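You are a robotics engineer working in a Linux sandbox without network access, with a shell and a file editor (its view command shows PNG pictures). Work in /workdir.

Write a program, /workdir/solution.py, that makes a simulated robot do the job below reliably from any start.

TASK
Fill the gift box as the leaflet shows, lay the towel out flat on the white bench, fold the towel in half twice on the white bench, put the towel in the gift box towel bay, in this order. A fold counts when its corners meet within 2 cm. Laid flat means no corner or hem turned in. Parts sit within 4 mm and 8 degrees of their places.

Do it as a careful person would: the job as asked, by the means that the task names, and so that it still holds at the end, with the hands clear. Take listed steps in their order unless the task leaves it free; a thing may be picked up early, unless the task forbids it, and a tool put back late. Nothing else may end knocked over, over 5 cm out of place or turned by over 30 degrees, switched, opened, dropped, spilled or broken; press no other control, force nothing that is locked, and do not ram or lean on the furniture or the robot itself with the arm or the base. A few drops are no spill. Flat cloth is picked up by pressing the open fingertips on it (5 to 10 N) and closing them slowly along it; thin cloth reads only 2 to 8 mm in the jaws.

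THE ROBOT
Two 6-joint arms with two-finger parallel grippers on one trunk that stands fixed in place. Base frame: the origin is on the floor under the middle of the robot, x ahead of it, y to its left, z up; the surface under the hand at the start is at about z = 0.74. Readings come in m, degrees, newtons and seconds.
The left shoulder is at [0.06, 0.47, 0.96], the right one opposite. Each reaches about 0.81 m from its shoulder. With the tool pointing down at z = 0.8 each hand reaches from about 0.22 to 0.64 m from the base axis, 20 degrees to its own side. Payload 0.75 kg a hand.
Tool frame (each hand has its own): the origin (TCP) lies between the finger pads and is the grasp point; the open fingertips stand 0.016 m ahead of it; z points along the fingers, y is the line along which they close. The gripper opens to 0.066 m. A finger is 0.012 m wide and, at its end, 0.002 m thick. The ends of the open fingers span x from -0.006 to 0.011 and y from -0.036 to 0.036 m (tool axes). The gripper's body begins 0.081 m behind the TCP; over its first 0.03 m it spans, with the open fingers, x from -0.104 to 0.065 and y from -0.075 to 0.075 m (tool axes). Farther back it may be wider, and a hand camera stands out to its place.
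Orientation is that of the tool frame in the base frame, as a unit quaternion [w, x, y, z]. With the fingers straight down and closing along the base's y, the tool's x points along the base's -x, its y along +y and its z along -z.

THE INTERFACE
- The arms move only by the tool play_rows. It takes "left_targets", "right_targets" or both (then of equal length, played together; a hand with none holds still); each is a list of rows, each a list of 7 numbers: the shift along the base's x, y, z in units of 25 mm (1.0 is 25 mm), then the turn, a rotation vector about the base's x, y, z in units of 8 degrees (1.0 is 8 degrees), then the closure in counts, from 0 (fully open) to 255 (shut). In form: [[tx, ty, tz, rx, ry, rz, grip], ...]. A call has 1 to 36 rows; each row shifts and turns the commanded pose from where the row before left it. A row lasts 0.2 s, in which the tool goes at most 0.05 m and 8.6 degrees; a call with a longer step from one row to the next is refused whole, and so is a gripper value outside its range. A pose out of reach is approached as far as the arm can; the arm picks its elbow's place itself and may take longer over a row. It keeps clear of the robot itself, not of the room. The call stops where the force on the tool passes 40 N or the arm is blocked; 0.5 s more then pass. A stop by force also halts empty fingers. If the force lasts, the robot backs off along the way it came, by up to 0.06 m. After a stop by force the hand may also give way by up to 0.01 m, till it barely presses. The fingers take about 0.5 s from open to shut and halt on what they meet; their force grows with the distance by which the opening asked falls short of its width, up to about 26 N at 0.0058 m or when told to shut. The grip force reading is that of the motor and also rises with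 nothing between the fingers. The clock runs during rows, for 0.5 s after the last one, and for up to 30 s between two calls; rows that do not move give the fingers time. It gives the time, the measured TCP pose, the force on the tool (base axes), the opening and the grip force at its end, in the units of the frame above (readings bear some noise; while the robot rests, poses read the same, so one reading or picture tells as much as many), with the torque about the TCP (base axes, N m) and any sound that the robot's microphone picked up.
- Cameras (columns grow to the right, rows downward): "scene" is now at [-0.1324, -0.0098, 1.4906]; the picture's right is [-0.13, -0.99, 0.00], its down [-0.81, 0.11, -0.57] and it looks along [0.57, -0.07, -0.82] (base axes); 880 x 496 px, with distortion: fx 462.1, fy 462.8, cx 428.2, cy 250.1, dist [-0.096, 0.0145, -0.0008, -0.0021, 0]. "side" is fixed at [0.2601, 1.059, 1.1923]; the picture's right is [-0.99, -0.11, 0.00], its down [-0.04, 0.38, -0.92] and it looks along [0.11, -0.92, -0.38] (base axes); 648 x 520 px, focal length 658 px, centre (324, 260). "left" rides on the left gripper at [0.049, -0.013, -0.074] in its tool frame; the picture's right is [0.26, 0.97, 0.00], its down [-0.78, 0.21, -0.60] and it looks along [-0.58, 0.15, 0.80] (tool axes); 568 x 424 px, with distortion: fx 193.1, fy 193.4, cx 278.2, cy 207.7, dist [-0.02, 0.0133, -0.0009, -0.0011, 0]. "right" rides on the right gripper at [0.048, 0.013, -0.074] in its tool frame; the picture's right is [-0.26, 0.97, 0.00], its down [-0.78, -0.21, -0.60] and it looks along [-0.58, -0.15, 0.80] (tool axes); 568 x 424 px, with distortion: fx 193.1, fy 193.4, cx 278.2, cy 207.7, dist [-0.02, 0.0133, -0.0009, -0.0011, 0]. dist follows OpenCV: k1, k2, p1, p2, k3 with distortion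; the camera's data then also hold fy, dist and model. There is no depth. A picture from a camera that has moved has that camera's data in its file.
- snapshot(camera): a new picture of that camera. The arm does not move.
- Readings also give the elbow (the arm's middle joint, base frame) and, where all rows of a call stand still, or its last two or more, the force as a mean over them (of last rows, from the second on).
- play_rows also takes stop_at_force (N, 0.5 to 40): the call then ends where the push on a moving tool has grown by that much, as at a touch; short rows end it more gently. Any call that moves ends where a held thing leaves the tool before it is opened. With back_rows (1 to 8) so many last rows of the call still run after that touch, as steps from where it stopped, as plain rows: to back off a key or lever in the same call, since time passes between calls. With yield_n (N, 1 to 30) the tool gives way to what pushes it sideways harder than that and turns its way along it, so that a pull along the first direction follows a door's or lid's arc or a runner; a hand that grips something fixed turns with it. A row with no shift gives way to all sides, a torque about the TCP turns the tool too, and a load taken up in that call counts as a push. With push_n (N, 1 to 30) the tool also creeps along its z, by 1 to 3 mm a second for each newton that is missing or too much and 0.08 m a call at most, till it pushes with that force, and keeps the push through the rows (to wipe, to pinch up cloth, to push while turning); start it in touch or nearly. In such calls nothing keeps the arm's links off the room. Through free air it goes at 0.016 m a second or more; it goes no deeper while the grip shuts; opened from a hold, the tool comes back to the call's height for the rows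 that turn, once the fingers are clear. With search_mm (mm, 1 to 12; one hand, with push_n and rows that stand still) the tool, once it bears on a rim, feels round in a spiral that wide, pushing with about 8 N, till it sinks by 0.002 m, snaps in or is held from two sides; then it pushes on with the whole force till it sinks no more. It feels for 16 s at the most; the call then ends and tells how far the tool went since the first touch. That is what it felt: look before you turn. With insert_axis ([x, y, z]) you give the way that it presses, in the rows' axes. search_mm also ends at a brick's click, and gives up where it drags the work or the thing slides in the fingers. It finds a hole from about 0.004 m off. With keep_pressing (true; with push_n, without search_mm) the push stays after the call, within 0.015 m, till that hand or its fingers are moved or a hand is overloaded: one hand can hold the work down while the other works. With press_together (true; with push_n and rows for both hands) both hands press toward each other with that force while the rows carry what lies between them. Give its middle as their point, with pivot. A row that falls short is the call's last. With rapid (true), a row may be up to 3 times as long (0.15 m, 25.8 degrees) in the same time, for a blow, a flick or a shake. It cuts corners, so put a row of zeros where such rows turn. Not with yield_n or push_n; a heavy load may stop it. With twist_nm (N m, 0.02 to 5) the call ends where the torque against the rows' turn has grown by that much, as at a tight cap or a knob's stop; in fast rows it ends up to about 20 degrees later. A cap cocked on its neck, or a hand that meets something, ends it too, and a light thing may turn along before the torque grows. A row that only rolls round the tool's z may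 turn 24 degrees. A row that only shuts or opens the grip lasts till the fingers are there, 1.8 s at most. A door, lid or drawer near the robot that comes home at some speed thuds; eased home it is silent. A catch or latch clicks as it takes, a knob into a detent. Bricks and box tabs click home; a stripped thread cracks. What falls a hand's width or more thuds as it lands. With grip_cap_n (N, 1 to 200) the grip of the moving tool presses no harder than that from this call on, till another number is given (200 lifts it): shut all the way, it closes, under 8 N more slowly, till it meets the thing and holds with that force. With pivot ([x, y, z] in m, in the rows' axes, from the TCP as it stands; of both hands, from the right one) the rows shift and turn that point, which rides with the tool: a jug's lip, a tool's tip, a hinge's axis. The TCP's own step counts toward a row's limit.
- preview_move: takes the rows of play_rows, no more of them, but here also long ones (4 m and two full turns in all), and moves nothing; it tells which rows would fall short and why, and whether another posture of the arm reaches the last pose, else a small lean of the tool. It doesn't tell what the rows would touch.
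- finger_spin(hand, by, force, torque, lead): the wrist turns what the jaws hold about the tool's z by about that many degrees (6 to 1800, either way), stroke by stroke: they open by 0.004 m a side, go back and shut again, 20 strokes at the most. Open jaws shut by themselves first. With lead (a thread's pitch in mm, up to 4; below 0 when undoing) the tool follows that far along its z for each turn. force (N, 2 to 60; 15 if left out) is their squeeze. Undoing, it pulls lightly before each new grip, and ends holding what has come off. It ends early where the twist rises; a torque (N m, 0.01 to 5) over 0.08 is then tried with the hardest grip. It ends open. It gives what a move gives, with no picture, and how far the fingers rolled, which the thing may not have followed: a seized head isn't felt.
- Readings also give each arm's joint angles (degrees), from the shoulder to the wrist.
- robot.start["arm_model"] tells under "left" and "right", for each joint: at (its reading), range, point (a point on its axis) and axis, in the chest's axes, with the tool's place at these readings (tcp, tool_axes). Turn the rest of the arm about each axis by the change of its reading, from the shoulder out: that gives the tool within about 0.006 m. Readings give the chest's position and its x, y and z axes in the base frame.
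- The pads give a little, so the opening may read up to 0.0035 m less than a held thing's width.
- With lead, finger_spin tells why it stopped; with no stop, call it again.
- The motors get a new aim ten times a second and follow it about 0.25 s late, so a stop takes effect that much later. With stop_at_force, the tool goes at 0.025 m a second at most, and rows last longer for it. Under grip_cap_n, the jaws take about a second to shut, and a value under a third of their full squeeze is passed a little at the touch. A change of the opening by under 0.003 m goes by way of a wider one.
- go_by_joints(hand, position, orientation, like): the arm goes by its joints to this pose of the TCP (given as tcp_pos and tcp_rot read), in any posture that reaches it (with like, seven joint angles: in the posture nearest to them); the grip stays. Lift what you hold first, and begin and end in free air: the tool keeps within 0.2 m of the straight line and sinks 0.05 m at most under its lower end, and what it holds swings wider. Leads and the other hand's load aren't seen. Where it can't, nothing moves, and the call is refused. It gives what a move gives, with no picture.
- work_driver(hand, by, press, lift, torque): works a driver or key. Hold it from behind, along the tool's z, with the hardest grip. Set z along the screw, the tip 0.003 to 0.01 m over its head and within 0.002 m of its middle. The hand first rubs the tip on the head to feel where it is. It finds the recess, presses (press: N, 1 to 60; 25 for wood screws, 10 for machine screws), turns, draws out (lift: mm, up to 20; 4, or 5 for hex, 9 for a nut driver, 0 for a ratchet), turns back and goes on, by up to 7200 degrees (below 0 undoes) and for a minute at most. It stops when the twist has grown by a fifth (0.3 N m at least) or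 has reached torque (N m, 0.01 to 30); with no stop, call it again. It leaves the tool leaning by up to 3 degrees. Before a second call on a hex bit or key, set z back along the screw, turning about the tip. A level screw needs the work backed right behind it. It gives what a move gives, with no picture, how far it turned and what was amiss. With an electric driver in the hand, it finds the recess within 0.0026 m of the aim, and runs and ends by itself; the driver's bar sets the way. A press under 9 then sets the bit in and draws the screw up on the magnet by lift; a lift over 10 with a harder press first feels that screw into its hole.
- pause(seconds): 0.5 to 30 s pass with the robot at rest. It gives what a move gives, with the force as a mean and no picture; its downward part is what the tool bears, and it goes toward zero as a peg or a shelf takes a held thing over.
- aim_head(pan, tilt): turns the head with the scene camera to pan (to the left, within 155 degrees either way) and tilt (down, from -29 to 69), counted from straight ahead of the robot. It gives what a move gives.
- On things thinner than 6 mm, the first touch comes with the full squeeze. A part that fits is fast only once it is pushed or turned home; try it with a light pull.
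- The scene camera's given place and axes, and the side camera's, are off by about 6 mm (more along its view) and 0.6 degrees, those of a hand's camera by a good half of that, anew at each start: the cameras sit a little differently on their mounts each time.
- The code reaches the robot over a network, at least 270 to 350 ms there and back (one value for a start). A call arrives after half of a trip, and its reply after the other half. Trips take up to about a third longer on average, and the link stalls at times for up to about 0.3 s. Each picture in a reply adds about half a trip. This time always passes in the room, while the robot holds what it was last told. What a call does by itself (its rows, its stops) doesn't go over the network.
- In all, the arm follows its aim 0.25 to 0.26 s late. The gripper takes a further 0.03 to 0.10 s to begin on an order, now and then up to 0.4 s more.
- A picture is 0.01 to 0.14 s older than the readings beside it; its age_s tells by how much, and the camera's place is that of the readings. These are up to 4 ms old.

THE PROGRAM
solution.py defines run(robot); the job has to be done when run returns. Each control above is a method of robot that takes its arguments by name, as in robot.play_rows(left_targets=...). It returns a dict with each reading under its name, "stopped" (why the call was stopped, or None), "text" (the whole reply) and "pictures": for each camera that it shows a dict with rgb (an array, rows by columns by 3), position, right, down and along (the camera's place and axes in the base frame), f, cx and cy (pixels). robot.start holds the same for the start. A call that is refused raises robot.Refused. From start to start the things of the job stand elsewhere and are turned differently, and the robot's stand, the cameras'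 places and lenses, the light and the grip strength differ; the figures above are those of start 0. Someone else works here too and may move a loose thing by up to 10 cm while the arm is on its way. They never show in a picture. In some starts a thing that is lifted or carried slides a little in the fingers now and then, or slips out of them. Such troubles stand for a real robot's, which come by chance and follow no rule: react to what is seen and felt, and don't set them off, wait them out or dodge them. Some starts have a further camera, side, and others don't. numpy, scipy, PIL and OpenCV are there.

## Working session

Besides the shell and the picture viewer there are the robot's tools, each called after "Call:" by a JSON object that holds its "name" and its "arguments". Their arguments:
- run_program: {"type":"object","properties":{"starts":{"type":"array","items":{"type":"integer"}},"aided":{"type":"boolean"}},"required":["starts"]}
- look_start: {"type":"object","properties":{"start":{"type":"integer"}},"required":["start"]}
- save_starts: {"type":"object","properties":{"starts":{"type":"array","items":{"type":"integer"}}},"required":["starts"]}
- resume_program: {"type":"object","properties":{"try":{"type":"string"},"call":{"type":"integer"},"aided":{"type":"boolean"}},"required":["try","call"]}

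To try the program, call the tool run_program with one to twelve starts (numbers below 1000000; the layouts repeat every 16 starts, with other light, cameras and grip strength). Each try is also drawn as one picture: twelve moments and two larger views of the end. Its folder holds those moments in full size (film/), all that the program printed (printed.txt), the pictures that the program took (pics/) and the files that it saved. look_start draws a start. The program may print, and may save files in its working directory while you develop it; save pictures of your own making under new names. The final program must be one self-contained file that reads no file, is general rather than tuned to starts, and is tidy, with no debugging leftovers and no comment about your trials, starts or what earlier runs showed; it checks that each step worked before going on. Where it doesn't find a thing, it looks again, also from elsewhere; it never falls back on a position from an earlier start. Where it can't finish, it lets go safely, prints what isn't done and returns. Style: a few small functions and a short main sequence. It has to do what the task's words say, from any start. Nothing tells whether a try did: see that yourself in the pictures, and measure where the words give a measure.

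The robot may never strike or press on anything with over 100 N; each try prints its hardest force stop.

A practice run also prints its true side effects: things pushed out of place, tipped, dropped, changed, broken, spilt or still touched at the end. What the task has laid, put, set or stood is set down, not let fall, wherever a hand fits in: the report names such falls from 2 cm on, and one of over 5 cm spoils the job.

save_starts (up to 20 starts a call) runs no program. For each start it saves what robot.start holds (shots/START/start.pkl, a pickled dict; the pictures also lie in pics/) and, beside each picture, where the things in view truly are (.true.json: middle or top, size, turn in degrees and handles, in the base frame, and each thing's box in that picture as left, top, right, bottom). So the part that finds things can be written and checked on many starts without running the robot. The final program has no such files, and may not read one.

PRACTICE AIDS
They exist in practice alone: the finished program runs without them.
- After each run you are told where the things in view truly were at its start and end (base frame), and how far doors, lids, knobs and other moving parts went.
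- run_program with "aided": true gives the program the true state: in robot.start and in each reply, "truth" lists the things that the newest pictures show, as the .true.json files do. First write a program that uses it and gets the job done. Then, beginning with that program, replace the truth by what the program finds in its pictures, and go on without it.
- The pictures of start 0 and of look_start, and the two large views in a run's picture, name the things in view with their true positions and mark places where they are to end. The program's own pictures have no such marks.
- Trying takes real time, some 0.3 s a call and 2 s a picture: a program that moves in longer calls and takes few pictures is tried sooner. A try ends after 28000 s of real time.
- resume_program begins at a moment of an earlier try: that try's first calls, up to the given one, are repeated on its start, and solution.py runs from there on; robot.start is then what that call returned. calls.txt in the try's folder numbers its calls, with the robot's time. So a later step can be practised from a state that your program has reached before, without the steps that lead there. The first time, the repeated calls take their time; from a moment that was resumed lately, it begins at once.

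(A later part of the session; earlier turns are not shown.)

```bash
cd /workdir; cat src/60_cloth.py src/62_room.py
```

```text
# ---------------------------------------------------------------- handling cloth

SCOOPS = {1: (0.022, 0.007, 13), 2: (0.024, 0.009, 20), 4: (0.03, 0.012, 25)}  # by layers: inside, outside, tilt
EXCESS = ((-0.013, 0.018), (-0.02, 0.025), (-0.025, 0.03))  # by folds: how far a side may be off its length
INSET = 0.025  # a single hem is held this far from its corner


def fingertips_at(xy, heading, lean, z=BENCH):
    axes = tool(heading, lean)
    return Frame(at(xy, z) - axes @ [PAD_MIDDLE, 0, FINGERTIP], axes)


def least_lean(arm, places, margin=2.0):
    """The least lean with which the fingertips reach all these (place, heading); None if there is none."""
    for lean in range(0, 43, 3):
        poses = [fingertips_at(xy, heading, lean, BENCH + z) for xy, heading in places for z in (0, 0.07)]
        if all(arm.reaches(pose, margin) for pose in poses):
            return lean
    return None


def depth_in(mask):
    """For each place of the plan, how far it lies inside the mask."""
    return cv2.distanceTransform(mask.astype(np.uint8), cv2.DIST_L2, 5) * Plan.CELL


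def reaching(arm, tips, axes):
    """The fingertips at `tips` with these axes, leaned away from the shoulder no more than the reach asks."""
    hinge = rot("z", arm.azimuth(tips) - 90)[:, 0]
    for lean in range(0, 70, 3):
        leaned = turned(lean * hinge) @ axes
        pose = Frame(tips - leaned @ [PAD_MIDDLE, 0, FINGERTIP], leaned)
        if arm.reaches(pose, 2.5):
            return pose
    raise Trouble(f"the towel would be out of the {arm.hand} arm's reach")


def fingertips(arm):
    return arm.pose.place([PAD_MIDDLE, 0, FINGERTIP])


def lowest_tip_height(pose, gap):
    """How far the lowest corner of the fingertips is above the bench."""
    return pose.place(list(itertools.product((-0.002, 0.008), (-gap / 2, gap / 2), [FINGERTIP])))[:, 2].min() - BENCH


def press(robot, shifts, closures, force):
    """Shifts the hands and runs their fingers through the closures while the fingertips press down."""
    robot.call("play_rows", push_n=force, **{
        arm.hand + "_targets": [[*(shifts[arm] * (k < len(row) - 2) / (len(row) - 2) / 0.025).tolist(), 0, 0, 0, int(c)]
                                for k, c in enumerate(row)] for arm, row in closures.items()})
    for arm, row in closures.items():
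        arm.closure, arm.aim = row[-1], None


def touch_down(robot, poses, height=0.0):
    """Lowers the open fingertips at these poses till they bear on what lies there, about `height` over the bench."""
    poses = {arm: shifted(pose, (height + 0.006 - lowest_tip_height(pose, arm.gap)) * UP) for arm, pose in poses.items()}
    robot.move({arm: [shifted(pose, 0.008 * UP), pose] for arm, pose in poses.items()}, speed=0.04, may_stop=True)
    for _ in range(4):
        before = {arm: arm.pose.origin[2] for arm in poses}
        press(robot, dict.fromkeys(poses, np.zeros(3)), {arm: [arm.closure] * 4 for arm in poses}, 8)
        print("  touch", [(round(1000 * lowest_tip_height(arm.pose, arm.gap), 1), arm.force[2]) for arm in poses])  # DEBUG
        if all(before[arm] - arm.pose.origin[2] < 0.0005 or arm.force[2] > 9 for arm in poses):
            return


def pinch(robot, arm, pose, height):
    """Presses the open fingertips on the cloth at this pose and closes them slowly along it."""
    touch_down(robot, {arm: pose}, height)
    press(robot, {arm: np.zeros(3)}, {arm: np.r_[np.linspace(arm.closure, 255, 12), 255, 255]}, 8)


def scoop_pose(arm, hem, inward, layers, height=0.0):
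    """The open fingertips astride a hem and tipped toward the cloth, with the least lean along it that reaches."""
    inside, outside, tilt = SCOOPS[layers]
    tips = at(hem + inward * (inside - outside) / 2, BENCH + 0.006 + height)
    heading = arm.azimuth(tips) + wrap(bearing(inward) + 90 - arm.azimuth(tips), 180)
    for more, lean in itertools.product((0, 6, -6, 12), range(0, 37, 3)):
        axes = turned((tilt + more) * np.cross(inward, UP)) @ tool(heading, lean)
        pose = Frame(tips - axes @ [PAD_MIDDLE, 0, FINGERTIP], axes)
        if arm.reaches(pose, 1.5):
            return pose
    raise Trouble(f"the towel lies out of the {arm.hand} arm's reach")


def scoop(robot, hems, layers):
    """Takes hems, given as (point, inward): one fingertip pins the cloth, the other slides under its edge."""
    inside, outside, tilt = SCOOPS[layers]
    touch_down(robot, {arm: scoop_pose(arm, *hem, layers) for arm, hem in hems.items()})
    gap = inside + outside
    sink = max(gap / 2 * math.sin(math.radians(tilt)) - layers * LAYER, 0)
    press(robot, {arm: inward * gap / 2 - sink * UP for arm, (_, inward) in hems.items()},
          {arm: np.r_[np.linspace(arm.closure, 255, 9)[1:], 255, 255] for arm in hems}, 6)
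    robot.move({arm: [shifted(arm.pose, 0.022 * UP)] for arm in hems}, speed=0.06, may_stop=True)
    print("  scoop", [(arm.hand, arm.gap) for arm in hems])  # DEBUG
    return all(holds_cloth(arm, layers) for arm in hems)


def holds_cloth(arm, layers=1):
    return arm.gap > 0.00175 * layers - 0.0005


def towel_evidence(view, hidden=False):
    """For each pixel: 1 where it shows the towel, -1 where it doesn't, 0 where something is in the way."""
    like = view.likeness(TOWEL_COLOUR)
    return (2 * like - 1) * ~(view.robot_mask & (like < 0.5) | hidden)


def fit_corner(view, guess, reach, hidden=False):
    """The towel's corner near the guess, a frame whose x and y run along its hems; and how fully its tip shows."""
    evidence, radius, found = towel_evidence(view, hidden), reach + 0.04, []
    steps = np.arange(-radius, radius, 0.001)
    grid = np.stack(np.meshgrid(steps, steps, [0], indexing="ij"), -1)[:, :, 0]
    away = np.linalg.norm(grid, axis=2)
    for turn in range(-18, 19, 3):
        frame = Frame(guess.origin, rot("z", turn) @ guess.axes)
        seen = view.sample(evidence, view.project(frame.place(grid))) * (away < radius)
        score = seen[::-1, ::-1].cumsum(0).cumsum(1)[::-1, ::-1] - 200 * away - 1e6 * (away > reach) - 0.03 * turn ** 2
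        row, column = np.unravel_index(np.argmax(score), score.shape)
        tip = seen[row + 3:row + 20, column + 3:column + 20]
        found.append((score.max(), Frame(frame.place(grid[row, column]), frame.axes),
                      np.maximum(tip, 0).sum() / max(np.abs(tip).sum(), 60)))
    return max(found, key=lambda f: f[0])[1:]


def corner_frame(place, along, across, layers=1):
    """A corner on the bench; its x is `along` one hem, its y is the level normal on the side of `across`."""
    x = unit(at(along, 0))
    y = np.cross(UP, x) * np.sign(np.cross(UP, x)[:2] @ across[:2])
    return Frame(at(place, BENCH + layers * LAYER * 0.7), np.array([x, y, UP]).T)


def towel_corners(view, folds):
    """The corners of the towel if it lies as a rectangle, folded so many times, its length about along y.

    Their frames have x along that length and come in the order far left, far right, near right, near left."""
    layers, size = 2 ** folds, np.array([TOWEL_LENGTH / (1 + (folds > 1)), TOWEL_WIDTH / (1 + (folds > 0))])
    plan = Plan.of(view, towel_evidence(view), BENCH + layers * LAYER)
    middle, _ = fit_rectangle(plan, size / 2)
    axes = rot("z", wrap(middle.heading + 90, 180) - 90)
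    fits = [fit_corner(view, corner_frame(middle.origin + axes @ [a * size[0] / 2, b * size[1] / 2, 0], -a * axes[:, 0],
                                          -b * axes[:, 1], layers), 0.025) for a, b in ((-1, 1), (1, 1), (1, -1), (-1, -1))]
    places = np.array([corner.origin for corner, _ in fits])
    inside = Plan.area(places)
    astray = ((plan < 0) & (depth_in(inside) > 0.012)).sum() + ((plan > 0) & grown(inside, 30) & ~grown(inside, 8)).sum()
    excess = np.linalg.norm(places - np.roll(places, -1, 0), axis=1) - np.tile(size, 2)
    print("  corners", places[:, :2].round(3).tolist(), [round(float(f), 2) for _, f in fits], astray, (excess * 1000).round())  # DEBUG
    print("  truth", robot_truth())  # DEBUG
    least, most = EXCESS[folds]
    if min(fill for _, fill in fits) < 0.75 or astray * Plan.CELL ** 2 > 0.0004 or excess.min() < least or excess.max() > most:
        return None
    return [corner for corner, _ in fits]


def see_corner(robot, arm, guess, reach):
    corner, fill = fit_corner(robot.look(arm.hand), guess, reach)
    print("  corner", arm.hand, ((corner.origin - guess.origin) * 1000).round(), round(float(fill), 2), robot.controls.near(corner.origin))  # DEBUG
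    if fill < 0.5 or length(corner.origin - guess.origin) > reach - 0.002:
        raise Trouble("a corner of the towel is not where it was seen")
    return corner


def take_hems(robot, corners, inset, layers):
    """Has each arm scoop the hem that runs along its corner's x, `inset` from that corner."""
    def hems():
        return {arm: (corner.place([inset, 0, 0]), corner.axes[:, 1]) for arm, corner in corners.items()}

    for _ in range(3):
        hover = {arm: scoop_pose(arm, *hem, layers, 0.035) for arm, hem in hems().items()}
        level = max(BENCH + 0.1, *(arm.pose.origin[2] for arm in corners))
        robot.move({arm: [reaching(arm, at(pose.origin, level), pose.axes), pose] for arm, pose in hover.items()},
                   settle=1, gap=sum(SCOOPS[layers][:2]))
        corners = {arm: see_corner(robot, arm, corner, 0.03) for arm, corner in corners.items()}
        if scoop(robot, hems(), layers):
            return corners
        robot.move({arm: [shifted(arm.pose, -0.014 * UP)] for arm in corners}, speed=0.06, may_stop=True)
        let_go(robot, {arm: -inward for arm, (_, inward) in hems().items()})
    raise Trouble("the fingers keep missing the towel's hem")


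def check_hold(arms, layers=1):
    if not all(holds_cloth(arm, max(layers - 0.5, 1)) for arm in arms):
        raise Trouble("the towel slipped out of the fingers")


def let_go(robot, ways, gap=0.032):
    """Opens the fingers, and lifts the hands off the way that each hem falls."""
    robot.grip(ways, gap, rows=2)
    robot.move({arm: [reaching(arm, fingertips(arm) + out * way + up * UP, arm.pose.axes)
                      for out, up in ((0.008, 0.012), (0.01, 0.05))] for arm, way in ways.items()}, speed=0.07, may_stop=True)


# ---------------------------------------------------------------- making room for the towel

def towel_site(bench):
    """Where the flat towel's near right corner is to lie: in reach of both hands, and well clear of the box."""
    near, grid = max(0.285, bench.front + 0.025), Plan.grid()
    taken = grown(Plan.area(block_hull(bench.box, BOX_HALF, 0)), 16)
    for hull in bench.hulls():
        taken |= grown(Plan.area(hull), 32)
    beside = taken & (grid[..., 0] > near - 0.02) & (grid[..., 0] < near + TOWEL_WIDTH + 0.01)
    return np.array([near, grid[beside][:, 1].max(initial=-0.06), BENCH])


def heap_grips(robot, bench):
    """Arms and poses with which to take hold of an outer part of the towel, off any rim; the best first."""
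    grid, heights = Plan.grid(), bench.heights(towel=False)
    rims = cv2.morphologyEx(heights, cv2.MORPH_GRADIENT, disc(1)) > 0.01
    off_rim, obstacles = np.minimum(depth_in(~rims), 0.03), Obstacles(heights * (heights > TRAY_HEIGHT))
    middle, options = grid[bench.towel].mean(0), []
    for arm, turn in itertools.product(robot.arms.values(), range(-60, 61, 15)):
        heading = arm.azimuth(middle) + turn
        across = np.round(0.025 / Plan.CELL * rot("z", heading)[:2, 1]).astype(int)
        clear, cloth = (np.minimum.reduce([np.roll(plan, side * across, (0, 1)) for side in (-1, 0, 1)])
                        for plan in (off_rim, np.minimum(depth_in(bench.towel), 0.016)))
        worth = (1.5 * cloth + clear + 0.1 * np.linalg.norm(grid - middle, axis=2) - ~bench.towel
                 - 0.3 * np.maximum(np.linalg.norm(grid - shoulder(arm.hand)[:2], axis=2), 0.55)).astype(np.float32)
        for _ in range(4):
            _, best, _, cell = cv2.minMaxLoc(worth)
            cv2.circle(worth, cell, 16, -9, -1)
            lean = least_lean(arm, [(Plan.places(cell), heading)])
            pose = None if lean is None else fingertips_at(Plan.places(cell), heading, lean, BENCH + 0.008)
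            if pose and best > -0.9 and obstacles.room(pose.place(gripper_points(arm.hand, 0.06))):
                options.append((best - abs(turn) / 20000, arm, pose))
    return [option[1:] for option in sorted(options, key=lambda option: -option[0])]


def take_heap(robot, bench):
    """Grips the towel anywhere and lifts it a little; returns the arm that holds it."""
    missed = []
    for _ in range(5):
        survey(robot, bench)
        grips = heap_grips(robot, bench) if bench.towel.any() else []
        grips = [grip for grip in grips if all(length(grip[1].origin - place) > 0.03 for place in missed)]
        if not grips:
            break
        arm, pose = grips[0]
        robot.travel(arm, shifted(pose, 0.07 * UP), BENCH + 0.15, settle=1, gap=0.06)
        view = robot.look(arm.hand)
        spot = pose.place([PAD_MIDDLE, 0, FINGERTIP]) + 0.012 * ring(12)
        if view.sample(towel_evidence(view), view.project(spot)).sum() < 0:
            continue
        pinch(robot, arm, pose, 0.008)
        robot.move({arm: [reaching(arm, fingertips(arm) + 0.12 * UP, pose.axes)]}, speed=0.1)
        print("  heap", arm.hand, pose.origin, arm.gap)  # DEBUG
        if holds_cloth(arm):
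            return arm
        missed.append(pose.origin)
    raise Trouble("the towel could not be taken hold of")


def put_down(robot, bench, arms):
    """Lowers the towel that these hands hold onto the free part of the bench, and lets go."""
    spot, ways = towel_site(bench) + [0.11, 0.12, 0], {}
    for arm in arms:
        place = spot + [0, 0.09 * SIDE[arm.hand] * (len(arms) - 1), 0]
        ways[arm] = [reaching(arm, at(xy, z), tool(arm.azimuth(xy))) for xy, z in (
            (fingertips(arm), max(fingertips(arm)[2], 1.08)), (place, 1.08), (place, BENCH + 0.04))]
    robot.move(ways, speed=0.14, may_stop=True)
    robot.grip(arms, FULL_GAP)
    robot.move({arm: [reaching(arm, fingertips(arm) + 0.1 * UP, arm.pose.axes)] for arm in arms}, may_stop=True)


def tray_grip(tray):
    return fingertips_at(tray.place([0.003 - TRAY_HALF[0], 0, 0]), tray.heading - 90, 0, BENCH + 0.008)


def slide_tray(robot, bench, goal):
    """Takes the tray by its near rim and slides it to the goal."""
    arm = robot.left
    for _ in range(3):
        if length(bench.tray.origin - goal.origin) < 0.02 and abs(bench.tray.heading - goal.heading) < 10:
            return
        grip = tray_grip(bench.tray)
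        robot.travel(arm, reaching(arm, at(grip.origin, BENCH + 0.07), grip.axes), BENCH + 0.12, settle=1, gap=0.04)
        seen = find_tray(robot.look(arm.hand))
        print("  tray", seen and (seen.origin - bench.tray.origin, seen.heading - bench.tray.heading))  # DEBUG
        if seen and length(seen.origin - bench.tray.origin) < 0.02:
            robot.move({arm: [shifted(tray_grip(seen), 0.03 * UP), tray_grip(seen)]}, speed=0.06)
            robot.grip([arm], 0.0, rows=3)
            print("  tray gap", arm.gap)  # DEBUG
            robot.move({arm: [shifted(tray_grip(goal), 0.001 * UP)]}, speed=0.08, turn_rate=15)
            robot.grip([arm], 0.03)
            robot.move({arm: [reaching(arm, fingertips(arm) + 0.05 * UP, arm.pose.axes)]}, speed=0.1)
        survey(robot, bench)
    raise Trouble("the tray could not be slid to its place")


def tray_siding(robot, bench):
    """A place for the tray behind the part of the bench that the towel needs."""
    left_edge = Plan.grid()[bench.area & (np.abs(Plan.grid()[..., 0] - bench.front - 0.4) < 0.05)][:, 1].max()
    y = min(left_edge - 0.125, shoulder("left")[1])
    places = [level_frame((bench.front + depth + TRAY_HALF[0], y)) for depth in np.arange(0.405, 0.3, -0.005)]
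    return next((place for place in places if robot.left.reaches(shifted(tray_grip(place), 0.03 * UP), 1.0)), places[-1])


def make_room(robot, bench):
    """Takes the towel off its tray, and slides the tray to the back of the bench."""
    for _ in range(4):
        survey(robot, bench)
        if bench.tray is None:
            return
        if not (bench.towel & grown(bench.tray_area(), 6)).any():
            bench.tray_home = bench.tray_home or bench.tray
            return slide_tray(robot, bench, tray_siding(robot, bench))
        put_down(robot, bench, [take_heap(robot, bench)])
    raise Trouble("the towel could not be taken off the tray")
```

```bash
cd /workdir; cat src/65_hang.py src/70_spread.py src/75_fold.py src/90_main.py
```

```text
# ---------------------------------------------------------------- finding the towel's corners in the air

HANGING_PLACE = np.array([0.39, 0.04, 1.43])


def pointing(arm, position, lean):
    """The tool at this position, leaning straight away from its shoulder."""
    return Frame(np.array(position, float), tool(arm.azimuth(np.array(position)), lean))


def steepest(arm, position):
    """The tool at this position, as nearly upright as the arm allows."""
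    poses = [pointing(arm, position, lean) for lean in range(0, 121, 5)]
    return next((pose for pose in poses if arm.reaches(pose, 4)), poses[-1])


def outline_gaps(view, points):
    """How far each point lies outside the towel's outline in this view, and whether the view can tell."""
    teal = opened(view.likeness(TOWEL_COLOUR) > 0.4, 1)
    pixels, scale = view.project(points), np.linalg.norm(points - view.eye, axis=1) / view.lens[0, 0]
    gaps = view.sample(cv2.distanceTransform((~teal).astype(np.uint8), cv2.DIST_L2, 5), pixels)
    shown = (view.sample(view.robot_mask & ~teal, pixels, 1.0) < 0.5) & ((points - view.eye) @ view.axes[:, 2] > 0.02)
    return gaps * scale * shown, shown


def lowest_tip(views, grip):
    """The lowest point of the towel that hangs from `grip`, carved out of its outlines; None if there is none."""
    low, high = grip - [0.15, 0.15, 0.58], grip + [0.15, 0.15, -0.08]
    for step in (0.006, 0.0015):
        points = np.stack(np.meshgrid(*(np.arange(a, b, step) for a, b in zip(low, high))), -1).reshape(-1, 3)
        gaps, shown = zip(*(outline_gaps(view, points) for view in views))
        cost = points[:, 2] + 3 * np.linalg.norm(gaps, axis=0)
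        cost[(np.sum(shown, 0) < max(len(views) - 1, 2)) | (np.max(gaps, 0) > 0.01)] = np.inf
        if np.isinf(cost.min()):
            return None
        tip = points[cost < cost.min() + step].mean(0) if step < 0.002 else points[np.argmin(cost)]
        low, high = tip - 0.018, tip + 0.018
    return tip


def rough_tip(view, grip):
    """The towel's lowest point in the scene camera's view, taken to hang plumb; None if nothing hangs there."""
    plumb = grip - np.arange(0.05, 0.6, 0.005)[:, None] * UP
    rows = plumb[:, None] + np.arange(-0.12, 0.12, 0.003)[:, None] * [0, 1, 0]
    covered = (view.sample(view.likeness(TOWEL_COLOUR), view.project(rows)) > 0.5).sum(1) > 1
    return plumb[covered][-1] if covered.sum() > 5 else None


def take_lowest_tip(robot, holder, arm):
    """Has `arm` grip the lowest tip of the towel that the other hand holds up; returns how far below it hung,
    or None if the fingers missed it."""
    grip, views = holder.pose.origin, [robot.look("scene")]
    tip = rough_tip(views[0], grip)
    if tip is None:
        raise Trouble("the towel slipped out of the fingers")
    print("  rough", tip)  # DEBUG
    for turn in (-25, 22):
        way = rot("z", arm.azimuth(grip) + turn * SIDE[arm.hand])[:, 0]
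        robot.swing({arm: pointing(arm, at(grip - 0.15 * way, max(tip[2] + 0.02, BENCH + 0.16)), 72)}, gap=FULL_GAP)
        views.append(robot.look(arm.hand))
        found = lowest_tip(views, grip)
        tip = tip if found is None else found
        print("  tip", found, robot.controls.near(tip))  # DEBUG
    for back in (0.09, 0.035):
        goal = pointing(arm, tip + 0.013 * UP, 92)
        robot.move({arm: [shifted(goal, -back * goal.axes[:, 2])]}, speed=0.1)
        views.append(robot.look(arm.hand))
        tip = lowest_tip(views, grip)
        if tip is None:
            raise Trouble("the towel's lowest corner is not to be seen")
        print("  tip", tip, robot.controls.near(tip))  # DEBUG
    goal = pointing(arm, tip + 0.013 * UP, 92)
    robot.move({arm: [shifted(goal, 0.001 * goal.axes[:, 2])]}, speed=0.05)
    robot.grip([arm], 0.0, rows=4)
    print("  took", arm.gap, grip[2] - tip[2], holder.gap)  # DEBUG
    if holds_cloth(arm):
        return grip[2] - tip[2]
    robot.move({arm: [shifted(goal, -0.12 * goal.axes[:, 2])]}, speed=0.1, gap=FULL_GAP)
    return None


def hand_over(robot, giver, taker):
    """Lets the towel go with one hand, and hangs it up with the other."""
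    level = max(taker.pose.origin[2], 1.14)
    robot.move({taker: [pointing(taker, (0.39, 0.04 + 0.04 * SIDE[taker.hand], level), 60)],
                giver: [pointing(giver, (0.39, 0.04 + 0.06 * SIDE[giver.hand], level), 60)]}, speed=0.14)
    robot.grip([giver], FULL_GAP)
    away = pointing(giver, (0.33, 0.04 + 0.22 * SIDE[giver.hand], level + 0.03), 40)
    robot.move({giver: [away, away], taker: [taker.pose, steepest(taker, HANGING_PLACE)]}, speed=0.14, settle=4)


def take_diagonal(robot, holder):
    """Goes from any grip on the towel to one by two opposite corners: the lowest tip is always a corner."""
    robot.move({holder: [steepest(holder, at(HANGING_PLACE, z)) for z in (1.1, 1.38)]}, speed=0.14, settle=4)
    by_corner = False
    for _ in range(6):
        check_hold([holder])
        taker = robot.left if holder is robot.right else robot.right
        drop = take_lowest_tip(robot, holder, taker)
        if drop and by_corner and drop > 0.9 * math.hypot(TOWEL_LENGTH, TOWEL_WIDTH):
            return
        if drop:
            hand_over(robot, holder, taker)
            holder, by_corner = taker, True
    raise Trouble("two opposite corners of the towel could not be found")


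# ---------------------------------------------------------------- laying the towel out

TIP_INSET = 0.008  # a corner that is held by its tip is held this far in, along either hem


def lay_diagonal(robot, site):
    """Stretches the towel between its two held corners and trails it down, the other two toward the robot."""
    diagonal = math.hypot(TOWEL_LENGTH, TOWEL_WIDTH)
    middle = site[1] + diagonal / 2 - 0.015
    robot.move({arm: [pointing(arm, (0.36, 0.08 + 0.14 * SIDE[arm.hand], 1.16), 50)] for arm in robot.arms.values()},
               speed=0.14)
    for steps in ((0.0, 0.3),), ((-0.02, 0.225), (0.175, 0.045), (0.195, 0.012)):
        robot.move({arm: [reaching(arm, np.array([site[0] + x, middle + (diagonal / 2 - 0.007) * SIDE[arm.hand], BENCH + z]),
                                   tool(-58 * SIDE[arm.hand], 20)) for x, z in steps] for arm in robot.arms.values()},
                   speed=0.13, settle=2)
        check_hold(robot.arms.values())


def hem_line(view, ear):
    """How plainly the long hem of this ear runs on over the other layer, as a dark line."""
    shade = np.log(np.maximum(view.colours[..., 1], 0.02))
    along, across = np.arange(0.17, 0.29, 0.002), np.arange(-0.05, 0.05, 0.001)
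    points = ear.place(np.stack(np.meshgrid(along, across, [0.002], indexing="ij"), -1)[:, :, 0])
    strip, cloth = view.sample(shade, view.project(points)), view.sample(towel_evidence(view), view.project(points))
    groove = np.minimum(np.roll(strip, 5, 1), np.roll(strip, -5, 1)) - strip
    groove = np.clip(groove, -0.1, 0.1) * (np.minimum(np.roll(cloth, 9, 1), np.roll(cloth, -9, 1)) > 0.5)
    rows = np.arange(len(along))
    return max(groove[rows, np.linspace(first, first + drift, len(rows)).round().astype(int)].mean()
               for first in range(28, 73) for drift in range(-22, 23))


def upper_ear(robot):
    """Of the two free corners of the diagonally laid towel, the one of the upper layer, with the arm on its side."""
    view, ears = robot.look("scene"), []
    cloth = blobs(opened(Plan.of(view, towel_evidence(view), BENCH + LAYER) > 0, 2))
    places = Plan.places(pixels_of(cloth[0])) if cloth else np.zeros((0, 2))
    for arm, other in itertools.permutations(robot.arms.values()):
        own, opposite = fingertips(arm)[:2], fingertips(other)[:2]
        side = places[(places[:, 1] - (own[1] + opposite[1]) / 2) * SIDE[arm.hand] > 0.04]
        if len(side):
            tip = side[np.argmin(side[:, 0])]
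            ear, fill = fit_corner(view, corner_frame(tip, opposite - tip, own - tip), 0.025)
            ears.append((hem_line(view, ear), fill, arm, ear))
            print("  ear", arm.hand, ear.origin, round(ear.heading), round(float(fill), 2), round(float(ears[-1][0]), 3), robot.controls.near(ear.origin))  # DEBUG
    line, fill, arm, ear = max(ears, key=lambda found: found[0], default=(0, 0, None, None))
    if line < 0.02 or fill < 0.6:
        raise Trouble("the towel's upper corner is not to be seen")
    return arm, ear


def lay_by_hem(robot, site, insets):
    """Lifts the towel by the long hem that both hands hold, and trails it down toward the robot."""
    def way(arm, steps):
        y = site[1] + TOWEL_LENGTH / 2 + (TOWEL_LENGTH / 2 + 0.003 - insets[arm]) * SIDE[arm.hand]
        axes = tool((-50 if insets[arm] == TIP_INSET else -75) * SIDE[arm.hand], 12)
        return [reaching(arm, np.array([site[0] + x, y, BENCH + z]), axes) for x, z in steps]

    for steps, speed in (((0.15, 0.3), (0.29, 0.275)), 0.12), (((0.3, 0.238), (0.21, 0.19), (0.04, 0.045), (0.018, 0.014)), 0.15):
        robot.move({arm: way(arm, steps) for arm in insets}, speed=speed, settle=2)
        check_hold(insets)
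    let_go(robot, dict.fromkeys(insets, np.array([-1.0, 0, 0])), 0.04)


def spread_towel(robot, bench, _):
    make_room(robot, bench)
    site = towel_site(bench)
    checkpoint(robot, bench, "room")  # DEBUG
    take_diagonal(robot, take_heap(robot, bench))
    checkpoint(robot, bench, "diag")  # DEBUG
    lay_diagonal(robot, site)
    checkpoint(robot, bench, "crown")  # DEBUG
    arm, ear = upper_ear(robot)
    let_go(robot, {arm: np.array([0, SIDE[arm.hand], 0])}, 0.04)
    take_hems(robot, {arm: ear}, INSET, 1)
    lay_by_hem(robot, site, {other: INSET if other is arm else TIP_INSET for other in robot.arms.values()})


# ---------------------------------------------------------------- folding the towel and stowing it

TRAIL = 0.8  # a lifted and drawn towel reaches this share of its length from the fingers
STUB = {1: 0.012, 2: 0.013}  # by layers: a released hem falls so far beyond the fingertips


def swapped(corner):
    return Frame(corner.origin, corner.axes[:, [1, 0, 2]])


def lower_hem(robot, arm, way, stretch):
    """How far the lower layer's hem lies beyond the fingertips, judged over a stretch on the camera's side."""
    view, steps = robot.look(arm.hand), np.arange(-0.02, 0.06, 0.0005)
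    beside = np.cross(UP, way) * np.sign(np.cross(UP, way) @ arm.pose.axes[:, 0])
    points = at(fingertips(arm), BENCH + LAYER) + steps[:, None, None] * way + np.arange(0.007, stretch, 0.001)[:, None] * beside
    return steps[np.argmax(view.sample(towel_evidence(view), view.project(points)).sum(1).cumsum())]


def fold_over(robot, starts, goals, inset, layers, pull):
    """Folds the towel so that the corner at each arm's start comes onto the corner at its goal.

    Their frames have x along the hem and y toward the fold. The towel is first drawn back by `pull`."""
    starts = take_hems(robot, starts, inset, layers)
    way = unit(sum(at(goals[arm].origin - starts[arm].origin, 0) for arm in starts))
    span = np.mean([length(goals[arm].origin - starts[arm].origin) for arm in starts])
    axes = {arm: tool(bearing(way) + 90 * np.sign(wrap(bearing(-arm.pose.axes[:, 0]) - bearing(way)))) for arm in starts}
    leads, top, low = dict.fromkeys(starts, 0.0), span / 2 - 0.018, 0.005 + 2 * layers * LAYER

    def go(steps, speed):
        robot.move({arm: [reaching(arm, at(goal.place([inset, 0, 0]) + (leads[arm] * (height > low) - back) * way, BENCH + height),
                                   axes[arm]) for back, height in steps] for arm, goal in goals.items()}, speed=speed, settle=1)
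        check_hold(starts, layers)

    goals = {arm: shifted(goal, -pull * way) for arm, goal in goals.items()}
    go([(0.9 * span - pull, 0.3 * span), (TRAIL * span, 0.4 * span)], 0.1)
    for _ in range(4):
        view = robot.look("scene")
        goals = {arm: fit_corner(view, goal, 0.05)[0] for arm, goal in goals.items()}
        if layers == 1:
            goals = {arm: see_corner(robot, arm, goal, 0.03) for arm, goal in goals.items()}
        print("  goal", [robot.controls.near(goal.origin) for goal in goals.values()])  # DEBUG
        go([(span / 2, top), (top - 0.004, top), (0.036, 0.048 + layers * LAYER), (0.015, low), (0.004, low)], 0.07)
        misses = {arm: lower_hem(robot, arm, way, min(inset - 0.005, 0.04)) - STUB[layers] for arm in starts}
        print("  misses", [round(1000 * m) for m in misses.values()], [fingertips(arm) for arm in starts], robot_truth())  # DEBUG
        if max(map(abs, misses.values())) < 0.004:
            break
        go([(0.04, 0.05), (span / 2, top), (TRAIL * span, 0.4 * span)], 0.1)
        leads = {arm: leads[arm] + misses[arm] for arm in starts}
    else:
        raise Trouble("the towel's hems do not come to meet")
    let_go(robot, dict.fromkeys(starts, way))
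    print([pairs(tw(robot, arm.hand)) for arm in starts][-1])  # DEBUG


def fold_lengthwise(robot, bench, corners):
    """With both hands, lays the near long hem on the far one."""
    far_left, far_right, near_right, near_left = corners
    crease = np.mean([corner.origin[0] for corner in corners])
    fold_over(robot, {robot.left: near_left, robot.right: near_right}, {robot.left: far_left, robot.right: far_right},
              INSET, 1, max(crease - max(bench.front + 0.03, 0.31), 0.01))


def fold_across(robot, bench, corners):
    """With the left hand, lays the strip's left end on its right end."""
    far_left, far_right, _, _ = corners
    fold_over(robot, {robot.left: swapped(far_left)}, {robot.left: swapped(far_right)}, 0.05, 2,
              max(-0.02 - far_right.origin[1], 0.015))


def way_into_bay(arm, bench, hem, grip_side):
    """The cost and the poses of the best way to trail the folded towel into its bay from the open end, held at `hem`."""
    obstacles, options = Obstacles(bench.heights(towel=False)), []
    for sign, tilt in itertools.product((1, -1), (8, 0, -8)):
        way = sign * bench.box.axes[:, 1]
        heading = bearing(-way) + grip_side
        axes = turned(tilt * np.cross(-way, UP)) @ tool(heading)
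        middle = bench.box.place(BAY_MIDDLE) + axes[:, 0] * hem
        try:
            poses = [reaching(arm, middle + along * way + height * UP, axes) for along, height in BAY_PATH]
        except Trouble:
            continue
        room = min(obstacles.room(pose.place(gripper_points(arm.hand, 0.024))) for pose in poses[-2:])
        if room:
            turn = abs(wrap(heading - arm.azimuth(middle))) + 2 * length(turn_between(axes, poses[-1].axes))
            options.append((turn / 100 + (1.5, 0.5, 0, 0)[room - 1] - tilt / 50, way, poses))
    if not options:
        raise Trouble("the right hand has no way into the towel bay")
    return min(options, key=lambda option: option[0])[1:]


BAY_PATH = ((-0.085, 0.33), (-0.095, 0.21), (-0.03, 0.185), (0.045, 0.105), (0.08, 0.04), (0.09, 0.008))  # along, height


def stow_towel(robot, bench, corners):
    """With the right hand, takes the folded towel by its open end and trails it into the bay."""
    arm, inset = robot.right, 0.052
    corner = take_hems(robot, {arm: swapped(corners[1])}, inset, 4)[arm]
    inward, heading = corner.axes[:, 1], bearing(-arm.pose.axes[:, 0])
    grip_side = 90 * np.sign(wrap(heading - bearing(inward)))
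    hem = (inset - TOWEL_WIDTH / 4) * np.sign(corner.axes[:, 0] @ arm.pose.axes[:, 0])
    robot.move({arm: [reaching(arm, fingertips(arm) + ahead * inward + height * UP, tool(bearing(inward) + grip_side))
                      for ahead, height in ((0.02, 0.09), (0.03, 0.31))]}, speed=0.1)
    check_hold([arm], 4)
    way, poses = way_into_bay(arm, bench, hem, grip_side)
    robot.move({arm: poses[:1]}, speed=0.1, settle=3)
    check_hold([arm], 4)
    tw(robot)  # DEBUG
    robot.move({arm: poses[1:]}, speed=0.07, settle=1)
    check_hold([arm], 4)
    print(pairs(tw(robot, "right")))  # DEBUG
    let_go(robot, {arm: 0.3 * way}, 0.024)
    print(pairs(tw(robot, "right")))  # DEBUG


def towel_in_bay(bench):
    """Whether the last look over the bench shows the folded towel inside the bay's walls."""
    cloth = blobs(opened(Plan.of(bench.view, towel_evidence(bench.view), BENCH + 0.02) > 0, 2))
    if not cloth:
        return False
    places = Plan.places(pixels_of(cloth[0]))
    x, y, _ = bench.box.local(np.c_[places, np.full(len(places), BENCH)]).T
    sides = np.sort(cv2.minAreaRect(places.astype(np.float32))[1])
    print("  in bay", x.min(), x.max(), y.min(), y.max(), sides, robot_truth())  # DEBUG
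    return (-BOX_HALF[0] < x.min() and x.max() < DIVIDER[1] and np.abs(y).max() < BOX_HALF[1]
            and np.all(np.abs(sides - (TOWEL_WIDTH / 2, TOWEL_LENGTH / 2)) < 0.028))


# ---------------------------------------------------------------- the job

def free_hands(robot, bench):
    """Sets down whatever the hands hold, and opens them."""
    try:
        if bench.in_hand:
            return_part(robot, bench)
        holders = [arm for arm in robot.arms.values() if arm.closure == 255 and 0.001 < arm.gap < 0.02]
        if holders and max(fingertips(arm)[2] for arm in holders) > BENCH + 0.04:
            put_down(robot, bench, holders)
    except (Trouble, robot.controls.Refused) as trouble:
        print("While freeing the hands:", trouble)
    bench.in_hand = None
    for arm in robot.arms.values():
        if arm.closure == 255:
            robot.grip([arm], min(arm.gap + 0.02, FULL_GAP))


def attempt(step, robot, bench, *arguments):
    """Runs a step; if it goes wrong, says why, frees the hands and returns False."""
    try:
        step(robot, bench, *arguments)
        return True
    except (Trouble, robot.controls.Refused) as trouble:
        print(f"{step.__name__.replace('_', ' ')}: {trouble}")
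        print(_tb.format_exc()[-500:] if not isinstance(trouble, Trouble) else "", robot.controls.n)  # DEBUG
        free_hands(robot, bench)
        return False


def insist(step, robot, bench, *arguments, tries=5):
    """Runs a step till it works, with a new look over the bench after each failure."""
    for _ in range(tries):
        if attempt(step, robot, bench, *arguments):
            return
        attempt(survey, robot, bench)
    raise Trouble(f"gave up on the step '{step.__name__.replace('_', ' ')}'")


def pack_towel(robot, bench, done=0):
    """Takes the towel through its steps and looks after each; one that spoils it has them begun anew."""
    steps, failed = (spread_towel, fold_lengthwise, fold_across, stow_towel), False
    for _ in range(8):
        insist(survey, robot, bench)
        checkpoint(robot, bench, f"done{done}_{robot.controls.n}", done)  # DEBUG
        if done == len(steps) and towel_in_bay(bench):
            return
        corners = towel_corners(bench.view, done - 1) if 0 < done < len(steps) else None
        done = done if corners else 0
        print("STEP", steps[done].__name__)  # DEBUG
        if attempt(steps[done], robot, bench, corners):
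            done, failed = done + 1, False
        else:
            done, failed = 0 if failed else done, True
    raise Trouble("gave up on the towel")


def return_tray(robot, bench):
    if bench.tray_home:
        slide_tray(robot, bench, bench.tray_home)


def do_job(robot, bench):
    robot.call("aim_head", **HEAD)
    insist(calibrate, robot, bench)
    checkpoint(robot, bench, "cal")  # DEBUG
    for kind in LEAFLET:
        insist(pack_part, robot, bench, kind, tries=3)
        checkpoint(robot, bench, f"p{len(bench.packed)}")  # DEBUG
    pack_towel(robot, bench)
    insist(return_tray, robot, bench)


def run(controls):
    do_job(Robot(controls), Bench())
```

```bash
cd /workdir; cat dev/mk.sh build.py dev/e_all.py; ls dev; cat dev/harness.py 2>/dev/null | head -150; nproc
```

```text
#!/bin/bash
# mk.sh exp [ck]
cd /workdir; cat dev/cloth0.py dev/$1.py > dev/_exp.py; python3 build.py dev/_exp.py $2
"""python3 build.py dev/exp.py [checkpoint.pkl]  |  python3 build.py final"""
import sys, glob, base64, zlib, pickle
src=''.join(open(f).read() for f in sorted(glob.glob('/workdir/src/*.py')))
if sys.argv[1]=='final':
    src=''.join(l for l in src.splitlines(True) if '# DEBUG' not in l).rstrip()+'\n'
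else:
    st=base64.b64encode(zlib.compress(open(sys.argv[2],'rb').read())).decode() if len(sys.argv)>2 else ''
    if st: print('resume at call',pickle.load(open(sys.argv[2],'rb'))['n'])
    src+=f'STATE={st!r}\nQUIET=False\n'+open('/workdir/dev/harness.py').read()+open(sys.argv[1]).read()
compile(src,'solution.py','exec'); open('/workdir/solution.py','w').write(src)
QUIET = True
def experiment(robot, bench, extra):
    do_job(robot, bench)
    print('FINAL', pairs(tw(robot)), [part_truth(k)[1:] for k in LEAFLET])
_exp.py
base0.py
built.py
cloth0.py
cloth_old.py
e_all.py
e_f1.py
e_f2.py
e_f3.py
e_f4.py
e_f5.py
e_f6.py
e_f7.py
e_f8.py
e_f9.py
e_g1.py
e_g2.py
e_id.py
e_items.py
e_keep.py
e_t1.py
e_t10.py
e_t11.py
e_t12.py
e_t2.py
e_t3.py
e_t4.py
e_t5.py
e_t6.py
e_t7.py
e_t8.py
e_t9.py
fit_box.py
fit_err.py
fit_fingers.py
fit_play.py
handerr.pkl
harness.py
layouts.py
lg.py
lib.py
m.py
ma.sh
mk.sh
t1.py
t2.py
t3.py
t4.py
t5.py
t6.py
t7.py
t8.py
t_scene.py
util.py
import pickle as _pk, time as _tm, traceback as _tb
np.set_printoptions(precision=3, suppress=True, linewidth=170)
class Rec:
    """dev proxy: counts calls, logs replies"""
    def __init__(s, r, n=0):
        s.r, s.start, s.n, s.log, s.Refused, s.t0, s.last, s.truth = r, r.start, n, [], r.Refused, _tm.time(), r.start, {}
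        s.time = r.start.get('time_s', 0); s.note(r.start)
    def note(s, o):
        for t in o.get('truth') or []: s.truth[t['name']] = t
    def near(s, p):
        c = np.array(s.truth.get('towel', {}).get('own_corners', []))
        if not len(c) or p is None: return ''
        k = int(np.argmin(np.linalg.norm(c - p, axis=1))); return f'corner {k} off {((p - c[k]) * 1000).round()} (z {c[:, 2]})'
    def __getattr__(s, name):
        def f(**a):
            o = getattr(s.r, name)(**a); s.n += 1; s.note(o)
            if 'time_s' in o: s.last = o; s.time = o['time_s']
            if o.get('stopped'): print('   [call', s.n, 'stopped:', o['stopped'][:90], ']')
            s.log.append((s.n, name, a, {k: ({c: {x: y for x, y in p.items() if x != 'rgb'} for c, p in v.items()} if k == 'pictures' else v) for k, v in o.items()}))
            return o
        return f
_look = Robot.look
_views = []
def _look2(self, camera):
    v = _look(self, camera); c = self.controls
    cv2.imwrite(f'v{c.n:04d}_{camera}.png', v.rgb[:, :, ::-1])
    _views.append(dict(n=c.n, camera=camera, eye=v.eye, axes=v.axes, lens=v.lens, dist=v.dist, given=v.given, joints=v.joints, truth=dict(c.truth),
                       pose={h: (a.pose.origin, a.pose.axes, a.gap) for h, a in self.arms.items()}))
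    print(f'   [{c.n} {camera}]')
    return v
Robot.look = _look2
def checkpoint(robot, bench, name, extra=None):
    fr = lambda f: None if f is None else (f.origin, f.axes)
    st = dict(n=robot.controls.n, head=robot.head_error, arms={h: (a.offsets, a.mount, a.aim, a.closure) for h, a in robot.arms.items()},
              bench={k: (('F', fr(v)) if isinstance(v, Frame) else v) for k, v in vars(bench).items() if k not in ('parts', 'packed', 'view', 'in_hand')},
              parts={k.name: fr(f) for k, f in bench.parts.items()}, packed=[k.name for k in bench.packed], extra=extra)
    _pk.dump(st, open(f'ck_{name}.pkl', 'wb')); print(f'== checkpoint {name} call {robot.controls.n} t={robot.controls.time} real={_tm.time()-robot.controls.t0:.0f}')
def restore(controls, st):
    robot, bench = Robot(Rec(controls, st['n'])), Bench(); K = {k.name: k for k in LEAFLET}
    robot.head_error = st['head']
    for h, v in st['arms'].items(): a = robot.arms[h]; a.offsets, a.mount, a.aim, a.closure = v; a.aim = None if a.aim is None or np.abs(a.aim).max() < 3 else a.aim
    for k, v in st['bench'].items(): setattr(bench, k, Frame(*v[1]) if isinstance(v, tuple) and v and isinstance(v[0], str) and v[0] == 'F' else v)
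    if isinstance(bench.tray, np.ndarray): bench.tray = None
    bench.parts = {K[n]: Frame(*f) for n, f in st['parts'].items()}; bench.packed = {K[n] for n in st['packed']}
    return robot, bench
def run(controls):
    if STATE:
        import base64, zlib
        st = _pk.loads(zlib.decompress(base64.b64decode(STATE))); robot, bench = restore(controls, st); extra = st['extra']
    else:
        robot, bench, extra = Robot(Rec(controls)), Bench(), None
    try: experiment(robot, bench, extra)
    except Exception: print('\n'.join(l for l in _tb.format_exc().splitlines() if '^^' not in l and '~~' not in l)[-600:])
    _pk.dump(robot.controls.log, open('log.pkl', 'wb')); _pk.dump(_views, open('views.pkl', 'wb'))
    print(f'end t={robot.controls.time} real={_tm.time()-robot.controls.t0:.0f}')
    if QUIET: print('\n' * 1 + ' ' * 3000)
_REC = []
_init = Rec.__init__
def _init2(s, *a): _init(s, *a); _REC[:] = [s]
Rec.__init__ = _init2
def robot_truth():
    t = _REC[0].truth.get('towel', {}); return np.array(t.get('own_corners', [])).round(3).tolist(), t.get('lies_open')
def tw(robot, cam='scene'):
    v = robot.look(cam); t = robot.controls.truth.get('towel', {})
    print('   towel', *robot_truth(), 'gaps', robot.left.gap, robot.right.gap)
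    return np.array(t.get('own_corners', []))
def pairs(c):
    return 'pairs ' + str({f'{i}{j}': ((c[i] - c[j]) * 1000).round().tolist() for i in range(len(c)) for j in range(i) if np.linalg.norm(c[i] - c[j]) < 0.1})
def part_truth(kind):
    T = _REC[0].truth; t, b = T.get(kind.name), T.get('gift box')
    if not t or not b: return ''
    box = level_frame(b['centre'], b['yaw']); return 'truth', ((box.local(np.array(t['centre'])) - at(kind.pocket, BOX_FLOOR + kind.height / 2)) * 1000).round(1), t.get('tilt')
2
```

```bash
cd /workdir; for s in 1 2 4 7 9 11; do echo "=== $s"; grep -E "packed|pack part|search t|went since|survey:|calibrate:|While|checkpoint p7|stopped:" runs/040_start$s/printed.txt | cut -c1-170; done
```

```text
=== 1
   [call 41 stopped: stopped in row 2 (right hand): it sank and bears again, or is held from two sides; the com ]
  search t joints allow a turn about the tool's z of: [170.0, -170.0]
the right tool went since the first touch: [-0.0021, 0.0035, -0.0175]
  packed [ 1.179  3.459 -1.289] [-1.638 -2.112 -0.003] 0.6 ('truth', array([-1.,  0., -1.]), 0)
  packed [-0.395 -0.126  0.106] [1.308 0.708 0.004] 0.5 ('truth', array([ 2.,  0., -1.]), 0)
  packed [ 2.413  0.701 -0.602] [ 1.216 -0.047  0.004] 0.6 ('truth', array([ 1., -0., -1.]), 0)
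  packed [0.686 1.988 0.399] [-0.776 -1.189 -0.001] 0.61 ('truth', array([ 0.,  1., -1.]), 0)
  packed [ 0.254  1.164 -0.593] [-0.851  0.872 -0.   ] 0.79 ('truth', array([-1.,  1., -1.]), 0)
pack part: the hand cream jar is not where it was seen
  packed [ 2.212  1.    -2.988] [-2.85   1.066 -0.003] 0.78 ('truth', array([-1.,  1., -1.]), 0)
  packed [-1.617  0.254 -2.75 ] [-0.25   0.673  0.003] 0.46 ('truth', array([7., 6., 6.]), 40)
== checkpoint p7 call 181 t=321.4 real=428
   [call 471 stopped: stopped in row 7 (right hand): the held thing left the tool; the commanded pose is now the ]
=== 2
  packed [ 1.328 -0.685 -0.866] [ 0.082 -0.701 -0.005] 0.64 ('truth', array([ 0.4,  1.1, -1. ]), 0)
  packed [ 0.64   1.95  -0.135] [-0.833 -1.373 -0.003] 0.77 ('truth', array([-1.3,  0.8, -1. ]), 0)
  packed [ 0.8    2.635 -0.924] [-0.039 -2.     0.002] 0.76 ('truth', array([ 2.1,  0.5, -1. ]), 0)
the right tool went since the first touch: [0.0021, -0.0062, -0.0041]
  packed [ 1.513 -0.595  0.045] [-0.962  1.041 -0.008] 0.46 ('truth', array([18.4,  1.3, -2. ]), 49)
  packed [-0.752  1.471 -1.964] [ 1.278 -2.218  0.014] 0.75 ('truth', array([ 1. , -1.4, -1. ]), 0)
  packed [-0.742  0.347 -3.083] [ 2.576 -1.359  0.024] 0.79 ('truth', array([ 1.1, -1.1, -1. ]), 0)
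  packed [-0.86   1.169 -2.091] [ 0.872 -1.689  0.011] 0.78 ('truth', array([ 0.3, -0.9, -1. ]), 0)
== checkpoint p7 call 227 t=374.1 real=503
   [call 257 stopped: stopped in row 9 (left hand): the held thing left the tool; the commanded pose is now the  ]
=== 4
  packed [ 2.224  1.364 -2.044] [ 0.87  -1.797  0.004] 0.63 ('truth', array([-0.5, -0.9, -1. ]), 0)
  packed [ 1.257 -0.133 -1.195] [-0.795 -0.403 -0.002] 0.5 ('truth', array([-0.9, -0.3, -1. ]), 0)
  packed [ 0.305  0.33  -0.279] [-0.694  0.755 -0.007] 0.59 ('truth', array([-0.6,  0.7, -1. ]), 0)
  packed [-0.405  2.453  1.332] [ 2.25  -2.904  0.011] 0.59 ('truth', array([-2.3, -1.3, -1. ]), 0)
pack part: the candle tin is not where it was seen
  packed [ 1.137 -0.713 -1.843] [ 0.231 -1.307  0.001] 0.75 ('truth', array([-2.1, -0.7, -1. ]), 0)
  packed [ 0.918 -0.279 -1.916] [ 0.416 -1.471  0.002] 0.73 ('truth', array([-0.9, -1.2, -1. ]), 0)
pack part: neither hand has a way to take the bath salt jar
pack part: neither hand has a way to take the bath salt jar
pack part: neither hand has a way to take the bath salt jar
<run_path>.Trouble: gave up on the step 'pack part'
=== 7
  packed [-0.322  0.632 -1.263] [0.298 0.105 0.001] 0.61 ('truth', array([ 0.6, -0.3, -1. ]), 0)
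  packed [0.405 1.905 0.073] [ 0.212 -0.451 -0.001] 0.81 ('truth', array([ 0.7,  0.7, -1. ]), 0)
  packed [-0.509  2.949  0.175] [ 0.306 -0.861 -0.004] 0.69 ('truth', array([ 0.4,  0.7, -1. ]), 0)
  packed [-0.337  2.831  0.14 ] [-0.523 -1.921 -0.004] 0.71 ('truth', array([-0.5,  0.7, -1. ]), 0)
  packed [-2.186 -0.494 -0.947] [0.921 1.714 0.003] 0.84 ('truth', array([-1.5,  0.9, -1. ]), 0)
  packed [-1.398  1.237 -3.336] [2.419 0.353 0.   ] 0.87 ('truth', array([ 1. ,  0.9, -1. ]), 0)
  packed [-0.806  1.117 -1.287] [ 1.983  0.555 -0.001] 0.71 ('truth', array([ 1.5,  0.9, -1. ]), 0)
== checkpoint p7 call 210 t=387.8 real=487
   [call 494 stopped: stopped in row 21 (left hand): the force on the tool passed its limit at 40 N (the reading ]
While freeing the hands: the towel would be out of the left arm's reach
=== 9
  packed [-0.909  1.122 -0.322] [ 0.606 -2.653  0.006] 0.73 ('truth', array([ 1.6, -0.3, -1. ]), 0)
  packed [-0.442  1.28  -0.284] [ 0.429 -2.532  0.007] 0.83 ('truth', array([ 1.7, -0.6, -1. ]), 0)
  packed [-2.26   2.153  1.156] [ 0.555 -2.233  0.003] 0.56 ('truth', array([-1.2,  0.9, -1. ]), 0)
   [call 119 stopped: stopped in row 2 (right hand): it sank and bears again, or is held from two sides; the com ]
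the right tool went since the first touch: [-0.0015, -0.0001, -0.0139]
  packed [ 0.333 -0.286  1.013] [ 2.009 -0.464  0.006] 0.31 ('truth', array([-25.9,  -0.8,  -9. ]), 90)
pack part: the gift box is not where it was seen
  packed [-0.606  0.022 -0.946] [ 2.333 -0.098  0.001] 0.72 ('truth', array([ 1. ,  0.7, -1. ]), 0)
  packed [-1.541  0.988 -2.213] [-0.303 -2.071  0.002] 0.83 ('truth', array([-0.2, -1.1, -1. ]), 0)
  packed [-2.02   1.214 -2.112] [ 0.228 -2.498  0.004] 0.75 ('truth', array([ 0.8, -0.7, -1. ]), 0)
== checkpoint p7 call 240 t=438.7 real=532
=== 11
  packed [-0.862  0.682 -1.156] [-0.577  0.597 -0.   ] 0.6 ('truth', array([-0.9,  0.1, -1. ]), 0)
   [call 102 stopped: stopped in row 2 (right hand): it sank and bears again, or is held from two sides; the com ]
the right tool went since the first touch: [-0.0078, 0.0035, -0.0135]
  packed [ 0.531 -0.387  0.94 ] [ 0.634 -0.204  0.001] 0.55 ('truth', array([ 0.3, -0.1, -1. ]), 0)
  packed [-1.     0.631  0.268] [ 0.433 -2.115  0.   ] 0.87 ('truth', array([ 1.1, -0.3, -1. ]), 0)
  packed [-0.642  2.242  0.68 ] [-2.214 -1.247 -0.004] 0.79 ('truth', array([ 0.9, -2.2, -1. ]), 0)
  packed [-0.833 -0.717 -2.003] [ 1.706 -2.098  0.003] 0.81 ('truth', array([-0.5,  0.1, -1. ]), 0)
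  packed [-0.496  0.759 -3.881] [-1.499 -1.533  0.002] 0.83 ('truth', array([ 1.1, -0.7, -1. ]), 0)
  packed [-1.57   1.437 -2.275] [-2.517 -2.306  0.006] 0.8 ('truth', array([ 0.7, -0.6, -1. ]), 0)
== checkpoint p7 call 208 t=353.6 real=442
While freeing the hands: the towel would be out of the right arm's reach
   [call 372 stopped: stopped in row 7 (left hand): the held thing left the tool; the commanded pose is now the  ]
While freeing the hands: the towel would be out of the left arm's reach
While freeing the hands: the towel would be out of the right arm's reach
```

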